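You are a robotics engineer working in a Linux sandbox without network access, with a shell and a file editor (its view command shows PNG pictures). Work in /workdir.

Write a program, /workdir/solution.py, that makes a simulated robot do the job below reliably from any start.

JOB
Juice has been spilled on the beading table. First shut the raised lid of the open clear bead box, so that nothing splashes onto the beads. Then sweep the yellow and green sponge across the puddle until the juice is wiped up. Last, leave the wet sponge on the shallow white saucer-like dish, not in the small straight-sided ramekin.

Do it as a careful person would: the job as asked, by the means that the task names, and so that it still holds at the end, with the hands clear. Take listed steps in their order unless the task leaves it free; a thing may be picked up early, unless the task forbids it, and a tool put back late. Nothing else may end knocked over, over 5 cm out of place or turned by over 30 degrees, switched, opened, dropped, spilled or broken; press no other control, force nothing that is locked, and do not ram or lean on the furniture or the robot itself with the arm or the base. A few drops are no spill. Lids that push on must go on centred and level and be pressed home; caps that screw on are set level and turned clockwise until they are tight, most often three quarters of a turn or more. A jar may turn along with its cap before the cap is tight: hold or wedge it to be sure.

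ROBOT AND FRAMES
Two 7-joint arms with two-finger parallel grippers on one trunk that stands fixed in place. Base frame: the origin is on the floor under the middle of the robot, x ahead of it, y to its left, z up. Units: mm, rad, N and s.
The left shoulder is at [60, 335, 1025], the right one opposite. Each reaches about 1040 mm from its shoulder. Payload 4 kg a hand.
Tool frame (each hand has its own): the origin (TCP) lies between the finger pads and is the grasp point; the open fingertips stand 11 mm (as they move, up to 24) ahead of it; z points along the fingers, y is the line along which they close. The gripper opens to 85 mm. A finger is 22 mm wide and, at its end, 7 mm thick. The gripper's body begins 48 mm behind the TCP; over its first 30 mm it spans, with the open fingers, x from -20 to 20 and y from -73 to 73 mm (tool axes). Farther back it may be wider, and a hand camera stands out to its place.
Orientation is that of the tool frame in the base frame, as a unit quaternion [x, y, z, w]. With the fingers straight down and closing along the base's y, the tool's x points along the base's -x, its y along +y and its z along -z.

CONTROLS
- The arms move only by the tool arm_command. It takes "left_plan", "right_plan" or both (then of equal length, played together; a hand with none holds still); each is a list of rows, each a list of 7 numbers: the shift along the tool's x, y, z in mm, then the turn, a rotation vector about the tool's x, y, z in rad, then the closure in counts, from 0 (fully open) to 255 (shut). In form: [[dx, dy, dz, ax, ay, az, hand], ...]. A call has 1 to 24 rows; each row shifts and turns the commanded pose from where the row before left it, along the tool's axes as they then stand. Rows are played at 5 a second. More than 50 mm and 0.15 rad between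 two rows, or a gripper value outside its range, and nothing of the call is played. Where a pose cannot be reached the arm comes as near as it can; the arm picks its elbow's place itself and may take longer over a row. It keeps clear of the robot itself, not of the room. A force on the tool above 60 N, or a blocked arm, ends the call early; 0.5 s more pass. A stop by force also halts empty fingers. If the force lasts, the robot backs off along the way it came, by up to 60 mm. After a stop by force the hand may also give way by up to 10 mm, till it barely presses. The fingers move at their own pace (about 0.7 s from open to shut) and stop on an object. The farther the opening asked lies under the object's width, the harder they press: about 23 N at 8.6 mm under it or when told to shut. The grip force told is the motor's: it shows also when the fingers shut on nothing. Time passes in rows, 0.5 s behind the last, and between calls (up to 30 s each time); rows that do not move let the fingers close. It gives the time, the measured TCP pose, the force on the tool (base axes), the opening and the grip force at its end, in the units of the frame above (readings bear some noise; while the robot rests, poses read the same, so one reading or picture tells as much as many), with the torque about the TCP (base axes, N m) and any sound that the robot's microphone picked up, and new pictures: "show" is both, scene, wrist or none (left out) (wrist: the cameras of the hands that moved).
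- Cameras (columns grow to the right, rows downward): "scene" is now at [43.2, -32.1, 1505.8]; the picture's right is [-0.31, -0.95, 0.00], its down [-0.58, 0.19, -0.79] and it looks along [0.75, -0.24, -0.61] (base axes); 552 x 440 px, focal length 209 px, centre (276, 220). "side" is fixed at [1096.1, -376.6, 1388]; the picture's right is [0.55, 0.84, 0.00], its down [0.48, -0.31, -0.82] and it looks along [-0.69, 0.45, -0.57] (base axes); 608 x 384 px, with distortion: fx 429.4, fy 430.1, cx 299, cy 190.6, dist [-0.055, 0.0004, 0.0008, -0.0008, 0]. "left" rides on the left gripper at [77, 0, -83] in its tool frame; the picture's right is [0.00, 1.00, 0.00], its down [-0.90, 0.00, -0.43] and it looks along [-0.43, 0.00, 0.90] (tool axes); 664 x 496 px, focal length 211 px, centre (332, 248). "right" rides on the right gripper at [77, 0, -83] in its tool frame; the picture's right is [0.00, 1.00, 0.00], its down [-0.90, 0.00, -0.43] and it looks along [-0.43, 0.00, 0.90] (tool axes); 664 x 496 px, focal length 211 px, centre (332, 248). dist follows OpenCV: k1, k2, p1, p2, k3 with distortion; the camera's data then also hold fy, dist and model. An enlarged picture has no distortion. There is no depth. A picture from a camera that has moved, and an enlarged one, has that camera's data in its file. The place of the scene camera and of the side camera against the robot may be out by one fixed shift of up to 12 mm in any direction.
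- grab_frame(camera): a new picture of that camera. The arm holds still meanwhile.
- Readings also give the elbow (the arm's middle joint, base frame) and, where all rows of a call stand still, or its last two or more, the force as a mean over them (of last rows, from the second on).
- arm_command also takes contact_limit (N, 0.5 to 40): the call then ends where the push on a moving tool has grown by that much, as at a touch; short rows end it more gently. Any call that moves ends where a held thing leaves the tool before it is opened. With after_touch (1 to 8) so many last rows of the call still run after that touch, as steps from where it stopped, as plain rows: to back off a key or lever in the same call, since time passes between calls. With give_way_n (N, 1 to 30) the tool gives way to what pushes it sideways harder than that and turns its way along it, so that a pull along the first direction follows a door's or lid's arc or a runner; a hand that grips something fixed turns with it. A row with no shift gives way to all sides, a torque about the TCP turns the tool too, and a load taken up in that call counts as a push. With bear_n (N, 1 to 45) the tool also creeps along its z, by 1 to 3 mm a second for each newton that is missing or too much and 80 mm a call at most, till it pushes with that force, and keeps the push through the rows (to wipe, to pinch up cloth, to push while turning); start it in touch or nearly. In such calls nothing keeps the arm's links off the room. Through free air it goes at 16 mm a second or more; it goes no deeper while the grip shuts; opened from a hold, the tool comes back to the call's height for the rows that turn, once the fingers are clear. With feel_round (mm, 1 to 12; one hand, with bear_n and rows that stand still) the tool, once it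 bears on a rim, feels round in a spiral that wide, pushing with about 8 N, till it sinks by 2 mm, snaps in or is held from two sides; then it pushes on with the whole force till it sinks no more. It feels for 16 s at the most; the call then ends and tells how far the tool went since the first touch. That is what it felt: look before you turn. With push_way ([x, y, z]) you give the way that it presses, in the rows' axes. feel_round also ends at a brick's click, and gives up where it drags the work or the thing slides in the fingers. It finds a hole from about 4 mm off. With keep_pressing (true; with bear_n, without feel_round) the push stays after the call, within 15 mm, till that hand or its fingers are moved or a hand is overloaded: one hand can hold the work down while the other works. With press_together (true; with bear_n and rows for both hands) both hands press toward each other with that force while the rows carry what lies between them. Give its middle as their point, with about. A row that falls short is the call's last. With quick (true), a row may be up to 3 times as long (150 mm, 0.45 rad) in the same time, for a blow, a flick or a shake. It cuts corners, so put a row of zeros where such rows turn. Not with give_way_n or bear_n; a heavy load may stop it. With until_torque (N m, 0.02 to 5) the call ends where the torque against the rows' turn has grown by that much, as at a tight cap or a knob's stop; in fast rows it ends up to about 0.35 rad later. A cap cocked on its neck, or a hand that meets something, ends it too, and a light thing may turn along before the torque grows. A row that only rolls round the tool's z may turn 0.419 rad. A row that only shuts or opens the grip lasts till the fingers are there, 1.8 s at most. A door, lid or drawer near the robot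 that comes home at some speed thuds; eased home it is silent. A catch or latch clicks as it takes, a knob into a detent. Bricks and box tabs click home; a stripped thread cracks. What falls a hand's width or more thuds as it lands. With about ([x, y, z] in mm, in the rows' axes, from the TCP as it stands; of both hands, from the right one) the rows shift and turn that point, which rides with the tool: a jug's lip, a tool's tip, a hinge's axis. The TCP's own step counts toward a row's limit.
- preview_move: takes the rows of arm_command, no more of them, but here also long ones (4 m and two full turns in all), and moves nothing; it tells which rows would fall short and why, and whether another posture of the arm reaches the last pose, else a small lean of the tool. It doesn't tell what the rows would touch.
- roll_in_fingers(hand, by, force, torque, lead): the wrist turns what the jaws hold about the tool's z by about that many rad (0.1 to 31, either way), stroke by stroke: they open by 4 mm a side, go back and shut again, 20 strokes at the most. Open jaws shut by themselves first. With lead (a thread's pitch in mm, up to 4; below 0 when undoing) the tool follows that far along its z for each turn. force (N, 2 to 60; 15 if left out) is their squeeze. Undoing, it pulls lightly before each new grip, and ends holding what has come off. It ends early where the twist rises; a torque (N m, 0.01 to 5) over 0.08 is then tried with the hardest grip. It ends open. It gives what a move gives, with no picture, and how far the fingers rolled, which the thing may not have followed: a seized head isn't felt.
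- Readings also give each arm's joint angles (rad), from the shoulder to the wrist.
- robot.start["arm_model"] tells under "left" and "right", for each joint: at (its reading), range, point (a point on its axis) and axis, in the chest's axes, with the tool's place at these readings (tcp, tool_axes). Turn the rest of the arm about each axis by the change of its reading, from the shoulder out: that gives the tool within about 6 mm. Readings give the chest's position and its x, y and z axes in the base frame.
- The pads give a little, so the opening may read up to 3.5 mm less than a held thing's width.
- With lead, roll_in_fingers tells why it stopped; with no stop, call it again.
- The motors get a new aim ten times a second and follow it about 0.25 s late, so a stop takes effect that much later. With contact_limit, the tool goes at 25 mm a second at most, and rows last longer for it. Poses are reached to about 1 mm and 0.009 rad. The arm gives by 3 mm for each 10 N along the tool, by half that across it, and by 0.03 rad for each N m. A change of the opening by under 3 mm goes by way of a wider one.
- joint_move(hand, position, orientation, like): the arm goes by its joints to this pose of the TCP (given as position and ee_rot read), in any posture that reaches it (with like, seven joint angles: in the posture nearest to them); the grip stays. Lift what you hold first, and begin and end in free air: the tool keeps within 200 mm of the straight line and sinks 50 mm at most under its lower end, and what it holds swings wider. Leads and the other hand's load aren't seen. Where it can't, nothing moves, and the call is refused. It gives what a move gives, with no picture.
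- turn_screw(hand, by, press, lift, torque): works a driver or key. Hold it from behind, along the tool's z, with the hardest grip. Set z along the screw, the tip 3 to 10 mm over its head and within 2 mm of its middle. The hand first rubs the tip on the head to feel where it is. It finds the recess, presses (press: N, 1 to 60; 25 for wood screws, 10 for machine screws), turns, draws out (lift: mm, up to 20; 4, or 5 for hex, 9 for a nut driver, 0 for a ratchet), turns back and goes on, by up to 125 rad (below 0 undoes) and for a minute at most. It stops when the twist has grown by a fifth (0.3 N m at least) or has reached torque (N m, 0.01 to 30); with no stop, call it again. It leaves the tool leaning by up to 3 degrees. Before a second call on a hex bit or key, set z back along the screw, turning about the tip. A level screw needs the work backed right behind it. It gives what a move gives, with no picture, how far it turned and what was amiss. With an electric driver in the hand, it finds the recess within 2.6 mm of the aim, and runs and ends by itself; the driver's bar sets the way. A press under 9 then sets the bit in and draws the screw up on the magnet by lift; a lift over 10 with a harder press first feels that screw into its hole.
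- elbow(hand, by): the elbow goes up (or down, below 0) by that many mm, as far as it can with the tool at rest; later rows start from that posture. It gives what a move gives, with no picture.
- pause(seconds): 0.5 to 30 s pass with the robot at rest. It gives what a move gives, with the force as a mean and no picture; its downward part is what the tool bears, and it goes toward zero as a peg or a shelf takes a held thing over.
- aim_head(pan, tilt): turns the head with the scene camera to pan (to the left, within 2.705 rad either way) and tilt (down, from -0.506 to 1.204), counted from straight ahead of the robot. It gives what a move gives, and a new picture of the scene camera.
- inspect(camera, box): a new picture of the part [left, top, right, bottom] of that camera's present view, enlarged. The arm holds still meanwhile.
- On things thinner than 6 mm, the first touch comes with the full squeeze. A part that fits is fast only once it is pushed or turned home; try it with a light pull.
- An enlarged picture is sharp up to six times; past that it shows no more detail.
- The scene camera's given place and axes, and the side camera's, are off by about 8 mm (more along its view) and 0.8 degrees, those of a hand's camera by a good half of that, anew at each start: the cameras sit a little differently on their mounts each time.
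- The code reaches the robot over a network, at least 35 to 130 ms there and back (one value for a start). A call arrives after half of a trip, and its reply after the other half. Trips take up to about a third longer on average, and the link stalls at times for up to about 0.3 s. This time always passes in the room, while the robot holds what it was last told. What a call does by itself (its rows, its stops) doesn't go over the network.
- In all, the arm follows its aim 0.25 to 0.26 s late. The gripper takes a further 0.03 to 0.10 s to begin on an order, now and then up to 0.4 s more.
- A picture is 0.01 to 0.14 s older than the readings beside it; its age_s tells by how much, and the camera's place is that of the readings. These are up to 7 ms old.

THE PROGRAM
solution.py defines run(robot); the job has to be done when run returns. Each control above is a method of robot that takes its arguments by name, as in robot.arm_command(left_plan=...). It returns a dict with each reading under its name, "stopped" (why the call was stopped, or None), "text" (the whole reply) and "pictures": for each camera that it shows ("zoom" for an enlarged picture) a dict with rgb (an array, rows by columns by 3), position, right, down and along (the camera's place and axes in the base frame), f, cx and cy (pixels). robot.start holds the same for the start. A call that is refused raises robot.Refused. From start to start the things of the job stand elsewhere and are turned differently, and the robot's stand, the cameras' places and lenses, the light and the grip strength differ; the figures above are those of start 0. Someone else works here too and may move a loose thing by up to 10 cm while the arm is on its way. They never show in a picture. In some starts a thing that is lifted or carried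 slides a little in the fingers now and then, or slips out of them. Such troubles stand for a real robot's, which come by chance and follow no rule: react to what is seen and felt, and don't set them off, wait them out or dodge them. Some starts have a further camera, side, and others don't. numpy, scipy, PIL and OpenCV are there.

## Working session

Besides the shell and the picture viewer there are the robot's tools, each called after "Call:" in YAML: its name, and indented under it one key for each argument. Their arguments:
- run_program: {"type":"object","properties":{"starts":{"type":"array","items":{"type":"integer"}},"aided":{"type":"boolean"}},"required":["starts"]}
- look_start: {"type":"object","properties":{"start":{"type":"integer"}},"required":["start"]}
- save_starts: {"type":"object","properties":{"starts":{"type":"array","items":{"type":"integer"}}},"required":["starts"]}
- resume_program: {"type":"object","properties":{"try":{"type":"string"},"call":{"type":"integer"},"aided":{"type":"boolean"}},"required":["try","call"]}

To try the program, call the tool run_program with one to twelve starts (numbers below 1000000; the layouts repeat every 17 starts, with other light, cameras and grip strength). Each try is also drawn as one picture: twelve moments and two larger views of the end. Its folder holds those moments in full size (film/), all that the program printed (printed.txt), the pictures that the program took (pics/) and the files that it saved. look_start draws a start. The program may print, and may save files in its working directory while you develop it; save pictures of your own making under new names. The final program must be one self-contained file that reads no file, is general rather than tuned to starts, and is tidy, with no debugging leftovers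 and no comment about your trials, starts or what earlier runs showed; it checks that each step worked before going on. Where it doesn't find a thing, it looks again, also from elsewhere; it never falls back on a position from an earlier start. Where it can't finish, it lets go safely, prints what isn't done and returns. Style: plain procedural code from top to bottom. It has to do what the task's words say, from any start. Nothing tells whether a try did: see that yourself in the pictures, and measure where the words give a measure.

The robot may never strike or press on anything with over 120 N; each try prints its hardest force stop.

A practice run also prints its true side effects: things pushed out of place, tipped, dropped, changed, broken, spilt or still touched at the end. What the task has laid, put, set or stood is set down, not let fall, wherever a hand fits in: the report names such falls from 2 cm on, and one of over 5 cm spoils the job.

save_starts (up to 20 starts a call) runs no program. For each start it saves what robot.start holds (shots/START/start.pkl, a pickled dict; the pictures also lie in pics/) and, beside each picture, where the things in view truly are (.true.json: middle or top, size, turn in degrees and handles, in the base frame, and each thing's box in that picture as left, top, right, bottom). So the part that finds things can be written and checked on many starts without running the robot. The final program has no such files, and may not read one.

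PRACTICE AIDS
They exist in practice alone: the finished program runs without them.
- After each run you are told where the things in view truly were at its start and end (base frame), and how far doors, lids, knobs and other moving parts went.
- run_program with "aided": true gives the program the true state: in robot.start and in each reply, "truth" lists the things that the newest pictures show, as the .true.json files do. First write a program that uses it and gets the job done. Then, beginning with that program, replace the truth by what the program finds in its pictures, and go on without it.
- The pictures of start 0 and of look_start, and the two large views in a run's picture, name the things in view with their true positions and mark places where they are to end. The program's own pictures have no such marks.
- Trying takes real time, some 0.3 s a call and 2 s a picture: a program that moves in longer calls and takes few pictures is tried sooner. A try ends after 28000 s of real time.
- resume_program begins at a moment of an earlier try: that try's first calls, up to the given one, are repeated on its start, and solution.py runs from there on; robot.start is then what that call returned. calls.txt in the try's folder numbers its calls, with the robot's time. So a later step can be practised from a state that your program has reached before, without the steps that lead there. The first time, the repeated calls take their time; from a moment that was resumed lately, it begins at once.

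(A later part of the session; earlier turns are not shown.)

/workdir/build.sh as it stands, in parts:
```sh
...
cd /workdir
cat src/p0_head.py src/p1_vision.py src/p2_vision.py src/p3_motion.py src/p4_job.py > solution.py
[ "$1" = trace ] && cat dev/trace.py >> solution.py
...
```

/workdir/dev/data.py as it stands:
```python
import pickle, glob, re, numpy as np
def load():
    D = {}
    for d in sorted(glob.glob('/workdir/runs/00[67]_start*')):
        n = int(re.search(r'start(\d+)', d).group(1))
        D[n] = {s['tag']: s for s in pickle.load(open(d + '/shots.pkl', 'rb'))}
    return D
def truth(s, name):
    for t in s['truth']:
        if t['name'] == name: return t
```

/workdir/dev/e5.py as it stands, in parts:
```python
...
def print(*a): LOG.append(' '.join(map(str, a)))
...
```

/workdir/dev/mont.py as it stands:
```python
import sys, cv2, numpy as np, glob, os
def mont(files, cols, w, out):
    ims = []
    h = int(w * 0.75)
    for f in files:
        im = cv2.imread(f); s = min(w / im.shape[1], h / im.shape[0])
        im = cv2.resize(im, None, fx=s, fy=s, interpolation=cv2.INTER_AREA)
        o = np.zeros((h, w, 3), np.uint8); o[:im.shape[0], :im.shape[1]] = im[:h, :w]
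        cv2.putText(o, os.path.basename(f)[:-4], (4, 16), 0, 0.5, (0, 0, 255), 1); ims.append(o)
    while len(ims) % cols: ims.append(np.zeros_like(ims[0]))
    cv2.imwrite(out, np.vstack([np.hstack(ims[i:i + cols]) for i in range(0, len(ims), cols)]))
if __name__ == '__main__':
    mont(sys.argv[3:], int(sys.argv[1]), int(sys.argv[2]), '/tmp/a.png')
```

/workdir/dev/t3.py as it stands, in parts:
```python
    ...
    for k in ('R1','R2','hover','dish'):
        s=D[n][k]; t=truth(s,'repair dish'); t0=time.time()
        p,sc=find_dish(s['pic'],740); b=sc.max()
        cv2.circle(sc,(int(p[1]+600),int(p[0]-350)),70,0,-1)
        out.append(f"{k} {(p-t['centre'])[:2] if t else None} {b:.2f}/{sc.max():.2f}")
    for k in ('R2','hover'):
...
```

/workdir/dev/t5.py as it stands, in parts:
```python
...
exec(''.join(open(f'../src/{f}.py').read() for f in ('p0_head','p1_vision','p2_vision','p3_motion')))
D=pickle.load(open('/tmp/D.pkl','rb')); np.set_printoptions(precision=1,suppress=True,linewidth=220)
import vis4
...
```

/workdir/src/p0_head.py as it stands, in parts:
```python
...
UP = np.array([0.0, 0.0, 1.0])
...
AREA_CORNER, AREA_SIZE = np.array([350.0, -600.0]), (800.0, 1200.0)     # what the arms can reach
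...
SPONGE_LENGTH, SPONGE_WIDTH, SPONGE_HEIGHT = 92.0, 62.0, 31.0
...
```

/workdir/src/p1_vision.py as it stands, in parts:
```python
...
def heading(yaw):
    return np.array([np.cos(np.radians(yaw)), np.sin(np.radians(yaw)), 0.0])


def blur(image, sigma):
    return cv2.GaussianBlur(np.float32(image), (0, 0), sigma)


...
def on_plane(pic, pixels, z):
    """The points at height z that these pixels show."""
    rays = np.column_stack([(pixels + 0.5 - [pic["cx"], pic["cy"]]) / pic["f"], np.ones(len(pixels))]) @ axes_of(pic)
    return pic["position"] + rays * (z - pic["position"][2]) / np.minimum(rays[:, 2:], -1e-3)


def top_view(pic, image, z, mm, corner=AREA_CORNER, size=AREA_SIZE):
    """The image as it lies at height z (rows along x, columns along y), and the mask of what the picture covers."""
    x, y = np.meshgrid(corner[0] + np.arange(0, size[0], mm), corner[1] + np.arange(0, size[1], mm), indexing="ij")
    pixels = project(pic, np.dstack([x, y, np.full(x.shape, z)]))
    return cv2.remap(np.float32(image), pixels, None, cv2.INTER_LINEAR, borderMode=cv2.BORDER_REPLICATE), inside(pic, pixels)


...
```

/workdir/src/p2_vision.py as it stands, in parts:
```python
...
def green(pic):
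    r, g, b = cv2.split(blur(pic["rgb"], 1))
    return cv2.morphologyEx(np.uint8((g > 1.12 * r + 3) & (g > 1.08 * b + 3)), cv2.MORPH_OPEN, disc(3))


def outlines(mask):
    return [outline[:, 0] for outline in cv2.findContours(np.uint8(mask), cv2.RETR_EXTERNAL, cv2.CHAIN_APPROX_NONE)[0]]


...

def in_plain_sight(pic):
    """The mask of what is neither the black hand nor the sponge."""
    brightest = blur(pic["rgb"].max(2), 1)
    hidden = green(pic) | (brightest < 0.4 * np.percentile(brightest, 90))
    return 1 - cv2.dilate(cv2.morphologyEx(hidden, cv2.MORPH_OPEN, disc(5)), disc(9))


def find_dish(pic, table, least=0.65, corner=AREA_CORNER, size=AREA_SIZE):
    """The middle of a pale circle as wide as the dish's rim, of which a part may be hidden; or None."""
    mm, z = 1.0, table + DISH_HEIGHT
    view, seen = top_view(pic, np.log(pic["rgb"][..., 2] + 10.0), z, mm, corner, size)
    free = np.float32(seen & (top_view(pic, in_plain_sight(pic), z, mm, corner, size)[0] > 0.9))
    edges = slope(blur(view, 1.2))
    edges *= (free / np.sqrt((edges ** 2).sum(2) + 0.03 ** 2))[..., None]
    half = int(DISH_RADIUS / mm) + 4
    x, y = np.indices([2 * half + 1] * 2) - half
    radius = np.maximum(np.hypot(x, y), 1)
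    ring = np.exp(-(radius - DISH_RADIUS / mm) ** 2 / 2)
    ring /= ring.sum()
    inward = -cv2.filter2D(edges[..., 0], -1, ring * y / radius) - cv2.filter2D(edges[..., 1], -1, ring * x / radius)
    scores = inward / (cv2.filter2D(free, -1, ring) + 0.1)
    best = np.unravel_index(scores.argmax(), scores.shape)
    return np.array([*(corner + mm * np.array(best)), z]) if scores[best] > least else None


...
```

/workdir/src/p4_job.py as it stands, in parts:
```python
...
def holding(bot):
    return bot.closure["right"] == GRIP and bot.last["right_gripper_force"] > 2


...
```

View /workdir/runs/008_start34/film.png

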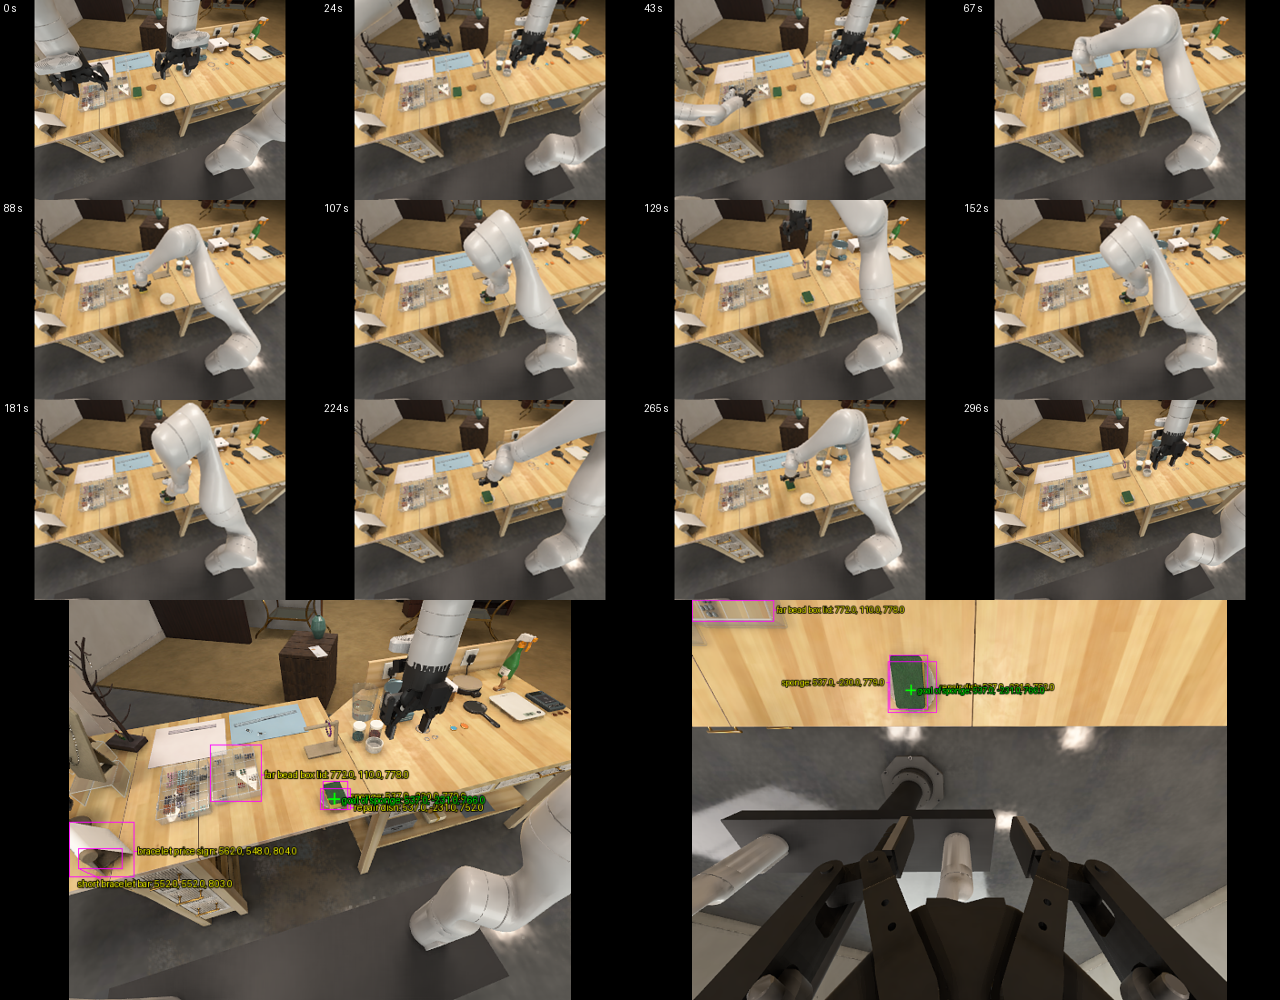

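```bash
cd /workdir; python3 - <<'E'
import pickle,cv2,numpy as np,os
np.set_printoptions(precision=2,suppress=True,linewidth=200)
for n in (34,35,38):
    S=pickle.load(open(f'runs/008_start{n}/shots.pkl','rb'))
    for i in (0,1):
        r=S[i]['read']; print(n,i,r['left_joint angles'],r['left_elbow'],r['right_joint angles'],r['right_elbow'],r['chest position'])
    for i,s in enumerate(S[:30]): cv2.imwrite(f'/tmp/im/s{n}_{i}.png',s['pic']['rgb'][...,::-1])
for n in range(17):
    s=pickle.load(open(f'shots/{n}/start.pkl','rb')); print(n,s['left_joint angles'],s['right_joint angles'],s['left_position'])
E
python3 dev/mont.py 4 460 /tmp/im/s34_{6,7,8,10,11,12,18,19,22}.png /tmp/im/s38_{7,11,12}.png; cp /tmp/a.png /tmp/b.png; grep -n "find_dish\|look\|RAISED" runs/008_start38/log.txt | sed -n 8,50p | cut -c1-100 | paste -sd' '
```

```text
34 0 [-0.099, 0.426, -0.609, 1.162, 0.394, 1.306, -0.473] [229.3, 353.2, 1407.2] [-0.527, 0.089, -0.552, 1.478, 0.051, 1.59, -0.019] [87.1, -353.1, 1443.7] [-0.0, 0.0, 1024.8]
34 1 [0.414, 0.665, -0.546, 0.747, 0.576, 1.536, -0.757] [297.6, 233.5, 1360.0] [-0.527, 0.089, -0.553, 1.478, 0.051, 1.59, -0.019] [87.1, -353.1, 1443.7] [-0.0, 0.0, 1024.8]
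35 0 [2.787, -0.501, 2.126, 1.203, 0.604, 1.354, -0.578] [251.4, 383.9, 1397.5] [-0.504, 0.091, -0.529, 1.475, 0.045, 1.592, -0.019] [84.5, -350.4, 1442.6] [-0.1, -0.1, 1024.9]
35 1 [2.684, -0.763, 1.529, 1.203, 1.072, 1.632, -0.831] [320.2, 444.7, 1330.9] [-0.504, 0.091, -0.529, 1.475, 0.045, 1.592, -0.019] [84.5, -350.4, 1442.6] [-0.1, -0.1, 1024.9]
38 0 [-0.091, 0.436, -0.602, 1.15, 0.4, 1.318, -0.473] [234.0, 349.8, 1408.3] [-0.553, 0.093, -0.576, 1.477, 0.047, 1.59, -0.017] [86.0, -353.8, 1446.7] [0.1, -0.1, 1024.7]
38 1 [0.421, 0.665, -0.536, 0.752, 0.574, 1.534, -0.768] [295.9, 231.5, 1359.2] [-0.553, 0.093, -0.576, 1.477, 0.047, 1.59, -0.017] [86.0, -353.8, 1446.7] [0.1, -0.1, 1024.7]
0 [0.0, 0.185, -0.45, 1.382, 0.079, 1.59, 2.7] [-0.229, 0.253, -0.812, 1.353, 0.183, 1.611, 2.583] [416.0, 195.4, 1136.6]
1 [-0.042, 0.183, -0.492, 1.375, 0.086, 1.604, 2.702] [0.536, 0.091, -0.054, 1.332, 0.005, 1.719, 2.553] [414.5, 199.3, 1140.8]
2 [-0.096, 0.119, -0.447, 1.388, 0.052, 1.648, 2.796] [0.565, 0.077, -0.01, 1.382, 0.0, 1.682, 2.566] [399.2, 227.9, 1157.7]
3 [0.456, -0.005, -0.044, 1.433, 0.0, 1.714, 2.641] [0.63, 0.141, 0.0, 1.332, 0.0, 1.669, 2.512] [329.8, 180.5, 1180.9]
4 [-0.286, 0.133, -0.661, 1.484, 0.082, 1.553, 2.77] [0.569, 0.145, -0.077, 1.377, 0.01, 1.62, 2.496] [397.9, 230.6, 1128.0]
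5 [0.443, -0.031, -0.031, 1.428, -0.002, 1.744, 2.669] [0.03, 0.297, -0.581, 1.389, 0.162, 1.503, 2.539] [322.8, 193.2, 1190.1]
6 [0.641, 0.162, -0.005, 1.285, 0.0, 1.696, 2.496] [0.583, 0.086, 0.0, 1.37, 0.0, 1.686, 2.559] [362.6, 100.6, 1169.6]
7 [0.07, 0.148, -0.316, 1.382, 0.045, 1.618, 2.761] [-0.225, 0.283, -0.838, 1.422, 0.208, 1.527, 2.539] [409.9, 208.5, 1147.0]
8 [-0.035, 0.178, -0.476, 1.395, 0.082, 1.588, 2.707] [-0.291, 0.276, -0.915, 1.358, 0.218, 1.611, 2.548] [413.8, 200.4, 1136.0]
9 [0.077, 0.131, -0.279, 1.339, 0.037, 1.677, 2.793] [0.534, 0.106, -0.07, 1.302, 0.007, 1.733, 2.539] [404.8, 218.0, 1166.3]
10 [-0.005, 0.241, -0.525, 1.478, 0.12, 1.452, 2.621] [0.009, 0.319, -0.635, 1.4, 0.188, 1.484, 2.506] [425.5, 174.8, 1088.9]
11 [-0.136, 0.236, -0.677, 1.384, 0.147, 1.573, 2.615] [0.607, 0.143, -0.031, 1.384, 0.005, 1.614, 2.503] [420.9, 185.4, 1127.0]
12 [-0.742, 0.257, -1.272, 1.569, 0.246, 1.497, 2.601] [0.684, 0.213, -0.003, 1.22, 0.0, 1.709, 2.454] [393.4, 238.2, 1102.5]
13 [-0.223, 0.337, -0.915, 1.426, 0.265, 1.506, 2.461] [-0.319, 0.319, -0.998, 1.401, 0.267, 1.562, 2.484] [429.4, 165.0, 1095.7]
14 [-0.499, 0.286, -1.117, 1.454, 0.257, 1.56, 2.538] [-0.009, 0.323, -0.658, 1.401, 0.195, 1.484, 2.499] [409.9, 208.0, 1118.9]
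15 [-0.115, 0.293, -0.387, 1.41, 0.11, 1.459, 2.873] [0.084, 0.335, -0.578, 1.367, 0.182, 1.492, 2.492] [477.1, 260.0, 1084.4]
16 [-0.087, 0.251, -0.279, 1.447, 0.068, 1.454, 2.95] [-0.019, 0.274, -0.611, 1.337, 0.155, 1.58, 2.567] [467.3, 277.6, 1087.0]
35:look: #6 43:look: #7 44:find_dish: None 46:look: #8 47:find_dish: [ 628.  -254.   763.1] 49:look: #9 50:find_dish: None 52:look: #10 53:find_dish: [ 628.  -253.   763.1] 57:look: #11 58:find_dish: [ 629.  -254.   763.1] 61:look: #12 62:find_dish: None 64:look: #13 65:find_dish: [ 629.  -254.   763.1] 67:look: #14 68:find_dish: None 70:look: #15 71:find_dish: [ 629.  -254.   763.1] 73:look: #16 74:find_dish: None 76:look: #17 77:find_dish: [ 629.  -254.   763.1] 79:look: #18 80:find_dish: None 82:look: #19 83:find_dish: [ 629.  -254.   763.1] 90:look: #20 92:find_dish: [ 630.  -254.   763.1] 95:look: #21 102:look: #22 103:find_dish: None 105:look: #23 106:find_dish: [ 629.  -254.   763.1] 108:look: #24 109:find_dish: None 111:look: #25 112:find_dish: [ 629.  -254.   763.1] 114:look: #26 115:find_dish: None 117:look: #27 118:find_dish: [ 629.  -254.   763.1] 120:look: #28
```

View /tmp/b.png

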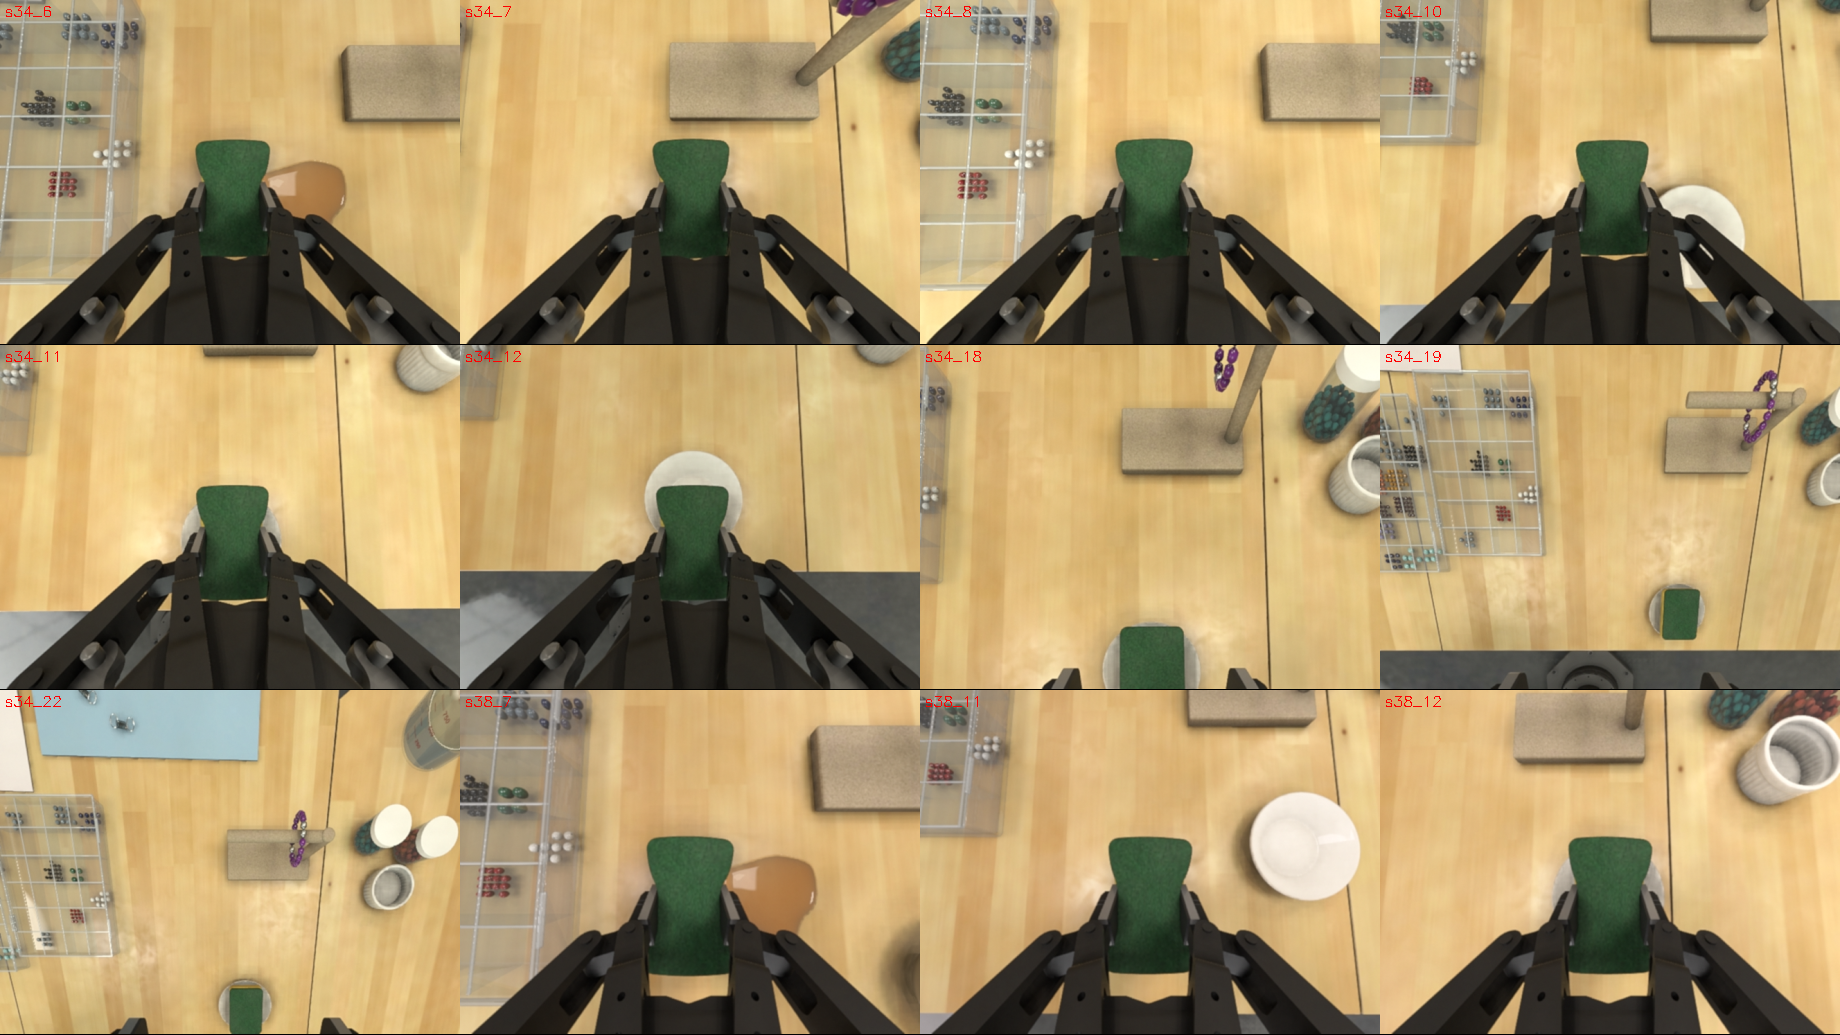

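View /workdir/runs/008_start35/film.png

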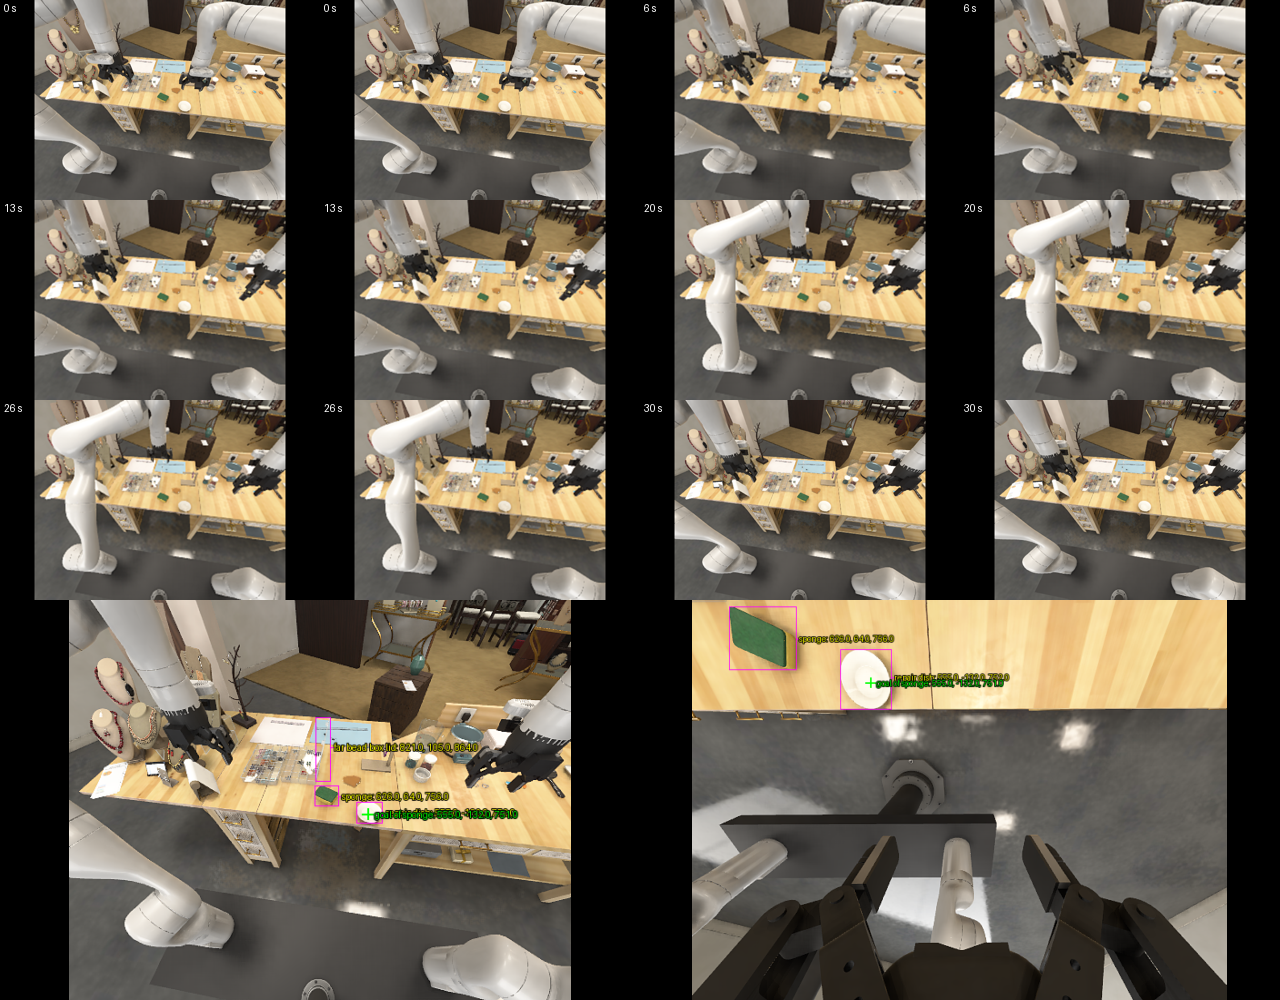

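```bash
cd /workdir; cat > dev/t6.py <<'E'
import pickle
src=''.join(open(f'/workdir/src/{f}.py').read() for f in ('p0_head','p1_vision','p2_vision'))
exec(src.replace("return np.array([*(corner + mm * np.array(best)), z]) if scores[best] > least else None","return np.array([*(corner + mm * np.array(best)), z]), scores[best]"))
np.set_printoptions(precision=2,suppress=True,linewidth=200)
ims=[]
for n,ids,T in ((34,(6,7,8,9,10),[537,-231]),(38,(7,8,9,10,11),[628,-253])):
    S=pickle.load(open(f'/workdir/runs/008_start{n}/shots.pkl','rb'))
    row=[]
    for i in ids:
        s=S[i]; c=s['spill'].mean(0)
        v,seen=top_view(s['pic'],s['pic']['rgb'],740,0.6,c-100,(200,200)); L=np.log(blur(v,1)+5); r=L[...,0]-L[...,1]
        row.append(np.vstack([np.uint8(v)[::-1,::-1,::-1],cv2.cvtColor(np.uint8(np.clip((r-np.median(r))*1200+80,0,255))[::-1,::-1],cv2.COLOR_GRAY2BGR)]))
    ims.append(np.hstack(row))
    for i in range(6,30):
        s=S[i]; p,sc=find_dish(s['pic'],740,0,np.array(T)-180.,(360,360)); print(n,i,s['read']['right_position'],p[:2]-T,round(float(sc),2))
cv2.imwrite('/tmp/a.png',np.vstack(ims))
E
python3 dev/t6.py; python3 -c "
import pickle,json
print(open('/workdir/runs/008_start35/calls.txt').read()[:200])"; grep -n "find_sponge\|set_fingers" runs/008_start34/log.txt | cut -c1-120 | sed -n 5,24p
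```

```text
34 6 [697.8, -74.4, 776.3] [179. 155.] 0.33
34 7 [698.1, -217.9, 774.1] [ 48. -28.] 0.22
34 8 [699.1, -77.3, 773.5] [139. -16.] 0.2
34 9 [697.8, -213.9, 773.8] [ 47. -25.] 0.21
34 10 [576.1, -142.7, 807.6] [0. 0.] 0.73
34 11 [532.3, -231.8, 806.5] [0. 0.] 0.42
34 12 [485.9, -229.1, 806.7] [0. 0.] 0.78
34 13 [532.2, -232.4, 807.2] [0. 0.] 0.4
34 14 [485.7, -230.2, 805.2] [0. 0.] 0.78
34 15 [533.1, -230.5, 805.6] [0. 0.] 0.43
34 16 [487.7, -230.8, 805.5] [0. 0.] 0.78
34 17 [530.2, -231.4, 807.0] [0. 0.] 0.47
34 18 [529.9, -230.3, 930.4] [2. 1.] 0.47
34 19 [558.8, -100.2, 1156.0] [5. 1.] 0.47
34 20 [559.2, -332.3, 1155.1] [4. 1.] 0.54
34 21 [496.7, 61.1, 1152.3] [4. 2.] 0.6
34 22 [659.3, -200.4, 1155.0] [5. 1.] 0.75
34 23 [535.2, -231.1, 848.1] [1. 0.] 0.4
34 24 [531.5, -231.9, 852.3] [0. 0.] 0.5
34 25 [537.3, -228.9, 805.9] [-1.  0.] 0.42
34 26 [491.7, -230.5, 806.7] [0. 0.] 0.78
34 27 [531.6, -232.1, 806.1] [-1.  0.] 0.4
34 28 [486.0, -230.0, 807.2] [0. 0.] 0.78
34 29 [530.8, -230.7, 805.8] [0. 0.] 0.48
38 6 [485.2, 63.2, 832.5] [-180. -180.] -0.0
38 7 [694.8, -25.9, 774.9] [88. 75.] 0.32
38 8 [694.2, -151.2, 772.3] [ 0. -1.] 0.75
38 9 [695.5, -31.6, 771.9] [87. 56.] 0.32
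38 10 [695.2, -147.4, 772.2] [0. 0.] 0.73
38 11 [572.2, -98.6, 806.1] [ 1. -1.] 0.86
38 12 [622.9, -254.3, 804.8] [ 0. -1.] 0.31
38 13 [579.4, -253.1, 806.1] [ 1. -1.] 0.74
38 14 [623.0, -255.0, 806.0] [-1. -1.] 0.31
38 15 [578.3, -253.8, 807.0] [ 1. -1.] 0.71
38 16 [624.7, -254.2, 806.0] [-1. -1.] 0.31
38 17 [577.9, -252.9, 806.6] [ 1. -1.] 0.74
38 18 [623.0, -254.5, 805.5] [-1. -1.] 0.33
38 19 [578.8, -254.0, 806.4] [ 1. -1.] 0.72
38 20 [560.5, -100.5, 1155.4] [ 2. -1.] 0.85
38 21 [701.3, -98.2, 824.1] [ 1. -1.] 0.79
38 22 [624.5, -254.2, 806.4] [-1. -1.] 0.3
38 23 [580.0, -253.2, 805.9] [ 1. -1.] 0.74
38 24 [623.6, -254.4, 805.8] [-1. -1.] 0.33
38 25 [578.0, -254.2, 805.6] [ 1. -1.] 0.72
38 26 [624.7, -254.7, 806.4] [ 0. -1.] 0.3
38 27 [577.1, -253.5, 806.6] [ 1. -1.] 0.74
38 28 [623.6, -253.7, 805.9] [81. -5.] 0.29
38 29 [578.7, -255.0, 806.2] [ 1. -1.] 0.73
1 5.5 s arm_command
2 7.3 s arm_command
3 13.3 s arm_command
4 15.7 s arm_command
5 17.8 s arm_command
6 17.9 s inspect
7 20.0 s arm_command
8 21.6 s arm_command
9 21.6 s inspect
10 23.1 s arm_command
83:find_sponge: None
86:find_sponge: (array([ 539.4, -231.2,  787.3]), 0.4140821397304535)
100:find_sponge: (array([ 536.3, -231.5,  792.2]), 0.5559262633323669)
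103:find_sponge: (array([ 536.2, -230.7,  792. ]), 0.014516804367303848)
106:set_fingers: right t=140.4 [ 531.6 -231.2  790.7] err F[-0.5, 0.1, 2.4] w=44.3 g=6.9  
124:set_fingers: right t=152.3 [ 531.9 -231.   790.8] err F[-0.1, -0.2, -0.5] w=74.0 g=0.1  
128:find_sponge: None
131:find_sponge: (array([ 538.9, -231.7,  782.9]), 0.034369826316833496)
145:find_sponge: (array([ 536.8, -230.9,  793. ]), 0.2667531371116638)
148:set_fingers: right t=178.3 [ 530.9 -230.7  791.8] err F[-0.6, -0.7, 1.5] w=43.9 g=6.2  
160:set_fingers: right t=186.7 [ 531.7 -229.9  792.8] err F[-0.2, -0.1, -0.2] w=73.9 g=0.0  
164:find_sponge: None
167:find_sponge: (array([ 539.8, -230.8,  786.5]), 179.55474090576172)
181:find_sponge: (array([ 537. , -230.4,  793.1]), 179.15464782714844)
184:set_fingers: right t=211.9 [ 531.1 -231.2  791.6] err F[-0.2, 0.2, 1.6] w=44.0 g=6.3  
196:set_fingers: right t=220.5 [ 533.  -229.8  791.9] err F[-0.5, -0.1, 0.5] w=74.2 g=0.0  
200:find_sponge: None
203:find_sponge: (array([ 542.8, -229.7,  786.4]), 179.75135040283203)
220:find_sponge: (array([ 540.8, -229.6,  792.3]), 179.26364135742188)
223:set_fingers: right t=247.8 [ 534.7 -229.6  791.3] err F[-0.7, 0.7, 1.0] w=44.3 g=6.3  
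```

View /tmp/a.png

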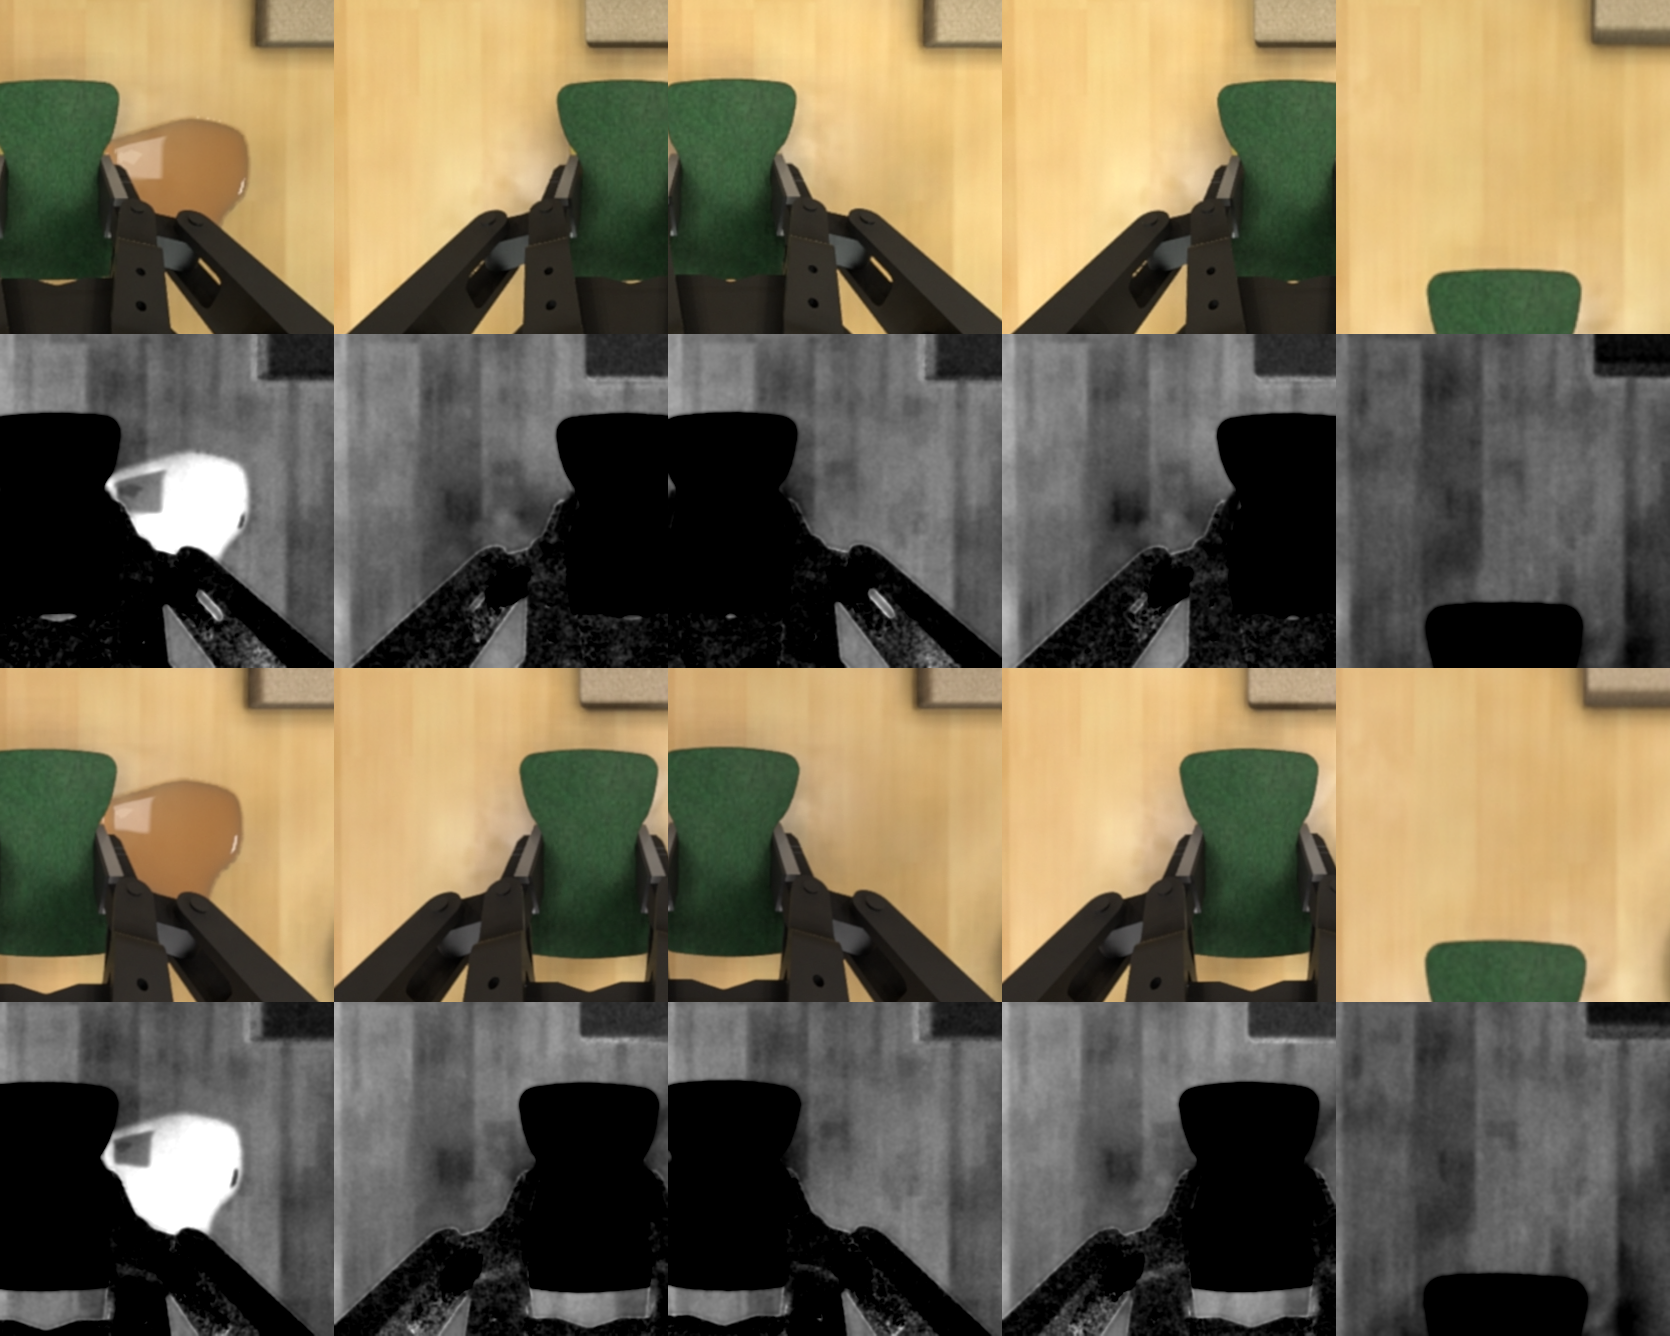

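```bash
cd /workdir; python3 - <<'E'
s=open('src/p2_vision.py').read()
s=s.replace('''    view, seen = top_view(pic, np.log(pic["rgb"][..., 2] + 10.0), z, mm, corner, size)
''','''    view, seen = top_view(pic, np.log(pic["rgb"] + 10.0) @ [-0.7, 0, 1], z, mm, corner, size)
''').replace("0.03 ** 2","0.02 ** 2")
s=s.replace('''def in_plain_sight(pic):''','''def held_offset(pic, tcp, ahead):
    """From the TCP to the middle of the held sponge, told by its far end; or None."""
    for outline in sorted(outlines(green(pic)), key=len, reverse=True)[:1]:
        points = on_plane(pic, outline, tcp[2]) - tcp
        reach = points @ ahead
        end = points[reach > reach.max() - 20]
        left = np.cross(UP, ahead)
        return (reach.max() - SPONGE_LENGTH / 2) * ahead + ((end @ left).min() + (end @ left).max()) / 2 * left
    return None


def in_plain_sight(pic):''')
open('src/p2_vision.py','w').write(s)
E
cat > dev/t7.py <<'E'
import pickle,sys
sys.path.insert(0,'/workdir/dev')
from data import *
src=''.join(open(f'/workdir/src/{f}.py').read() for f in ('p0_head','p1_vision','p2_vision'))
exec(src.replace("return np.array([*(corner + mm * np.array(best)), z]) if scores[best] > least else None","return np.array([*(corner + mm * np.array(best)), z]), scores"))
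np.set_printoptions(precision=1,suppress=True,linewidth=200)
def two(pic,corner=AREA_CORNER,size=AREA_SIZE):
    p,sc=find_dish(pic,740,0,corner,size); b=sc.max(); cv2.circle(sc,(int(p[1]-corner[1]),int(p[0]-corner[0])),12,0,-1); return p,f"{b:.2f}/{sc.max():.2f}"
for n,T in ((34,[537,-231]),(38,[628,-253])):
    S=pickle.load(open(f'/workdir/runs/008_start{n}/shots.pkl','rb'))
    for i in range(6,26):
        s=S[i]; p,sc=two(s['pic'],np.array(T)-180.,(360,360)); print(n,i,s['read']['right_position'],p[:2]-T,sc,held_offset(s['pic'],np.array(s['read']['right_position']),heading(0)) if s['read']['right_gripper_force']>2 else '')
D=pickle.load(open('/tmp/D.pkl','rb'))
for n in D:
    out=[]
    for k in ('R1','R2','hover','dish'):
        s=D[n][k]; t=truth(s,'repair dish'); p,sc=two(s['pic']); out.append(f"{k} {(p-t['centre'])[:2]} {sc}")
    print(n,*out,sep=' | ')
E
python3 dev/t7.py
```

```text
34 6 [697.8, -74.4, 776.3] [179. 155.] 0.36/0.22 [ 6.5 -0.4  0. ]
34 7 [698.1, -217.9, 774.1] [113. 100.] 0.21/0.20 [6.8 0.8 0. ]
34 8 [699.1, -77.3, 773.5] [179. 163.] 0.20/0.18 [ 6.5 -1.4  0. ]
34 9 [697.8, -213.9, 773.8] [114. 101.] 0.21/0.21 [6.9 1.2 0. ]
34 10 [576.1, -142.7, 807.6] [0. 0.] 0.76/0.39 [ 5.4 -0.2  0. ]
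34 11 [532.3, -231.8, 806.5] [0. 0.] 0.65/0.52 [5.5 0.1 0. ]
34 12 [485.9, -229.1, 806.7] [0. 0.] 0.83/0.35 [5.9 0.2 0. ]
34 13 [532.2, -232.4, 807.2] [0. 0.] 0.64/0.52 [5.1 0.3 0. ]
34 14 [485.7, -230.2, 805.2] [0. 0.] 0.83/0.37 [ 6. -0.  0.]
34 15 [533.1, -230.5, 805.6] [0. 0.] 0.65/0.52 [ 5.4 -0.3  0. ]
34 16 [487.7, -230.8, 805.5] [1. 0.] 0.83/0.34 [5.7 0.1 0. ]
34 17 [530.2, -231.4, 807.0] [0. 0.] 0.66/0.53 [ 5.4 -0.2  0. ]
34 18 [529.9, -230.3, 930.4] [2. 1.] 0.72/0.24 
34 19 [558.8, -100.2, 1156.0] [4. 1.] 0.71/0.29 
34 20 [559.2, -332.3, 1155.1] [4. 1.] 0.76/0.27 
34 21 [496.7, 61.1, 1152.3] [4. 2.] 0.66/0.36 
34 22 [659.3, -200.4, 1155.0] [5. 1.] 0.81/0.28 
34 23 [535.2, -231.1, 848.1] [1. 0.] 0.70/0.30 
34 24 [531.5, -231.9, 852.3] [1. 0.] 0.71/0.30 
34 25 [537.3, -228.9, 805.9] [-1.  0.] 0.63/0.48 [ 5.7 -0.1  0. ]
38 6 [485.2, 63.2, 832.5] [-180. -180.] -0.00/-0.00 
38 7 [694.8, -25.9, 774.9] [170.  66.] 0.24/0.24 [ 7.  -1.5  0. ]
38 8 [694.2, -151.2, 772.3] [ 0. -1.] 0.76/0.27 [ 8.1 -0.2  0. ]
38 9 [695.5, -31.6, 771.9] [86. 56.] 0.26/0.25 [ 8.2 -3.1  0. ]
38 10 [695.2, -147.4, 772.2] [0. 0.] 0.74/0.27 [7.8 0.4 0. ]
38 11 [572.2, -98.6, 806.1] [ 1. -1.] 0.88/0.35 [ 6.6 -1.6  0. ]
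38 12 [622.9, -254.3, 804.8] [ 0. -1.] 0.61/0.31 [ 7.2 -1.8  0. ]
38 13 [579.4, -253.1, 806.1] [ 1. -1.] 0.82/0.26 [ 7.1 -1.8  0. ]
38 14 [623.0, -255.0, 806.0] [-1. -1.] 0.60/0.33 [ 7.  -1.8  0. ]
38 15 [578.3, -253.8, 807.0] [ 2. -1.] 0.82/0.25 [ 8.1 -2.4  0. ]
38 16 [624.7, -254.2, 806.0] [-1. -1.] 0.60/0.36 [ 7.1 -1.9  0. ]
38 17 [577.9, -252.9, 806.6] [ 1. -1.] 0.82/0.24 [ 7.  -1.7  0. ]
38 18 [623.0, -254.5, 805.5] [-1. -1.] 0.61/0.33 [ 7.  -1.7  0. ]
38 19 [578.8, -254.0, 806.4] [ 1. -1.] 0.82/0.24 [ 7.  -1.8  0. ]
38 20 [560.5, -100.5, 1155.4] [ 2. -1.] 0.86/0.20 
38 21 [701.3, -98.2, 824.1] [ 1. -1.] 0.80/0.22 
38 22 [624.5, -254.2, 806.4] [ 0. -1.] 0.61/0.36 [ 7.6 -0.6  0. ]
38 23 [580.0, -253.2, 805.9] [ 1. -1.] 0.82/0.23 [ 7.7 -1.1  0. ]
38 24 [623.6, -254.4, 805.8] [-1. -1.] 0.62/0.36 [ 7.6 -0.8  0. ]
38 25 [578.0, -254.2, 805.6] [ 1. -1.] 0.82/0.23 [ 7.4 -0.8  0. ]
17 | R1 [ 1. -2.] 0.86/0.35 | R2 [ 1. -2.] 0.86/0.47 | hover [-2. -1.] 0.83/0.46 | dish [1. 0.] 0.86/0.41
18 | R1 [2. 3.] 0.85/0.53 | R2 [2. 3.] 0.85/0.49 | hover [310.   2.] 0.42/0.36 | dish [1. 0.] 0.86/0.51
19 | R1 [ 2. -1.] 0.87/0.41 | R2 [ 2. -1.] 0.87/0.41 | hover [ 0. -1.] 0.88/0.37 | dish [-3.  2.] 0.87/0.44
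20 | R1 [1. 2.] 0.80/0.37 | R2 [0. 2.] 0.83/0.43 | hover [-164.  401.] 0.42/0.39 | dish [0. 0.] 0.83/0.47
21 | R1 [ 0. -2.] 0.84/0.40 | R2 [-1. -1.] 0.86/0.42 | hover [-278.  244.] 0.42/0.41 | dish [ 0. -1.] 0.85/0.41
22 | R1 [1. 1.] 0.84/0.38 | R2 [0. 0.] 0.83/0.36 | hover [ 3. -2.] 0.59/0.48 | dish [-1.  0.] 0.86/0.35
23 | R1 [ 7. -1.] 0.88/0.44 | R2 [ 7. -1.] 0.88/0.54 | hover [ 3. -6.] 0.63/0.42 | dish [ 5. -9.] 0.83/0.52
24 | R1 [0. 0.] 0.85/0.45 | R2 [-1.  0.] 0.86/0.47 | hover [  7. 606.] 0.47/0.44 | dish [0. 0.] 0.84/0.56
25 | R1 [ 1. -4.] 0.88/0.42 | R2 [ 0. -4.] 0.88/0.43 | hover [ 2. -2.] 0.78/0.38 | dish [0. 0.] 0.85/0.50
26 | R1 [3. 2.] 0.84/0.45 | R2 [3. 1.] 0.85/0.44 | hover [ 2. -2.] 0.85/0.35 | dish [ 1. -1.] 0.85/0.49
27 | R1 [1. 2.] 0.86/0.45 | R2 [1. 2.] 0.86/0.40 | hover [-137.  278.] 0.43/0.41 | dish [0. 1.] 0.86/0.45
28 | R1 [0. 0.] 0.85/0.38 | R2 [0. 0.] 0.84/0.40 | hover [-20. 453.] 0.40/0.36 | dish [ 0. -1.] 0.86/0.52
29 | R1 [-1. -3.] 0.85/0.40 | R2 [-1. -4.] 0.86/0.43 | hover [217. 145.] 0.38/0.38 | dish [-1. -1.] 0.86/0.43
30 | R1 [5. 0.] 0.85/0.44 | R2 [ 5. -2.] 0.86/0.52 | hover [ 4. -9.] 0.81/0.43 | dish [ 1. -2.] 0.84/0.49
31 | R1 [0. 1.] 0.83/0.43 | R2 [-1.  1.] 0.85/0.44 | hover [-3. -2.] 0.74/0.41 | dish [0. 1.] 0.86/0.44
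32 | R1 [0. 4.] 0.84/0.46 | R2 [-1.  5.] 0.81/0.43 | hover [-143.  549.] 0.47/0.37 | dish [0. 2.] 0.84/0.47
33 | R1 [-2. -1.] 0.85/0.39 | R2 [-2. -3.] 0.85/0.46 | hover [456. 412.] 0.48/0.48 | dish [-15.   1.] 0.87/0.35
```

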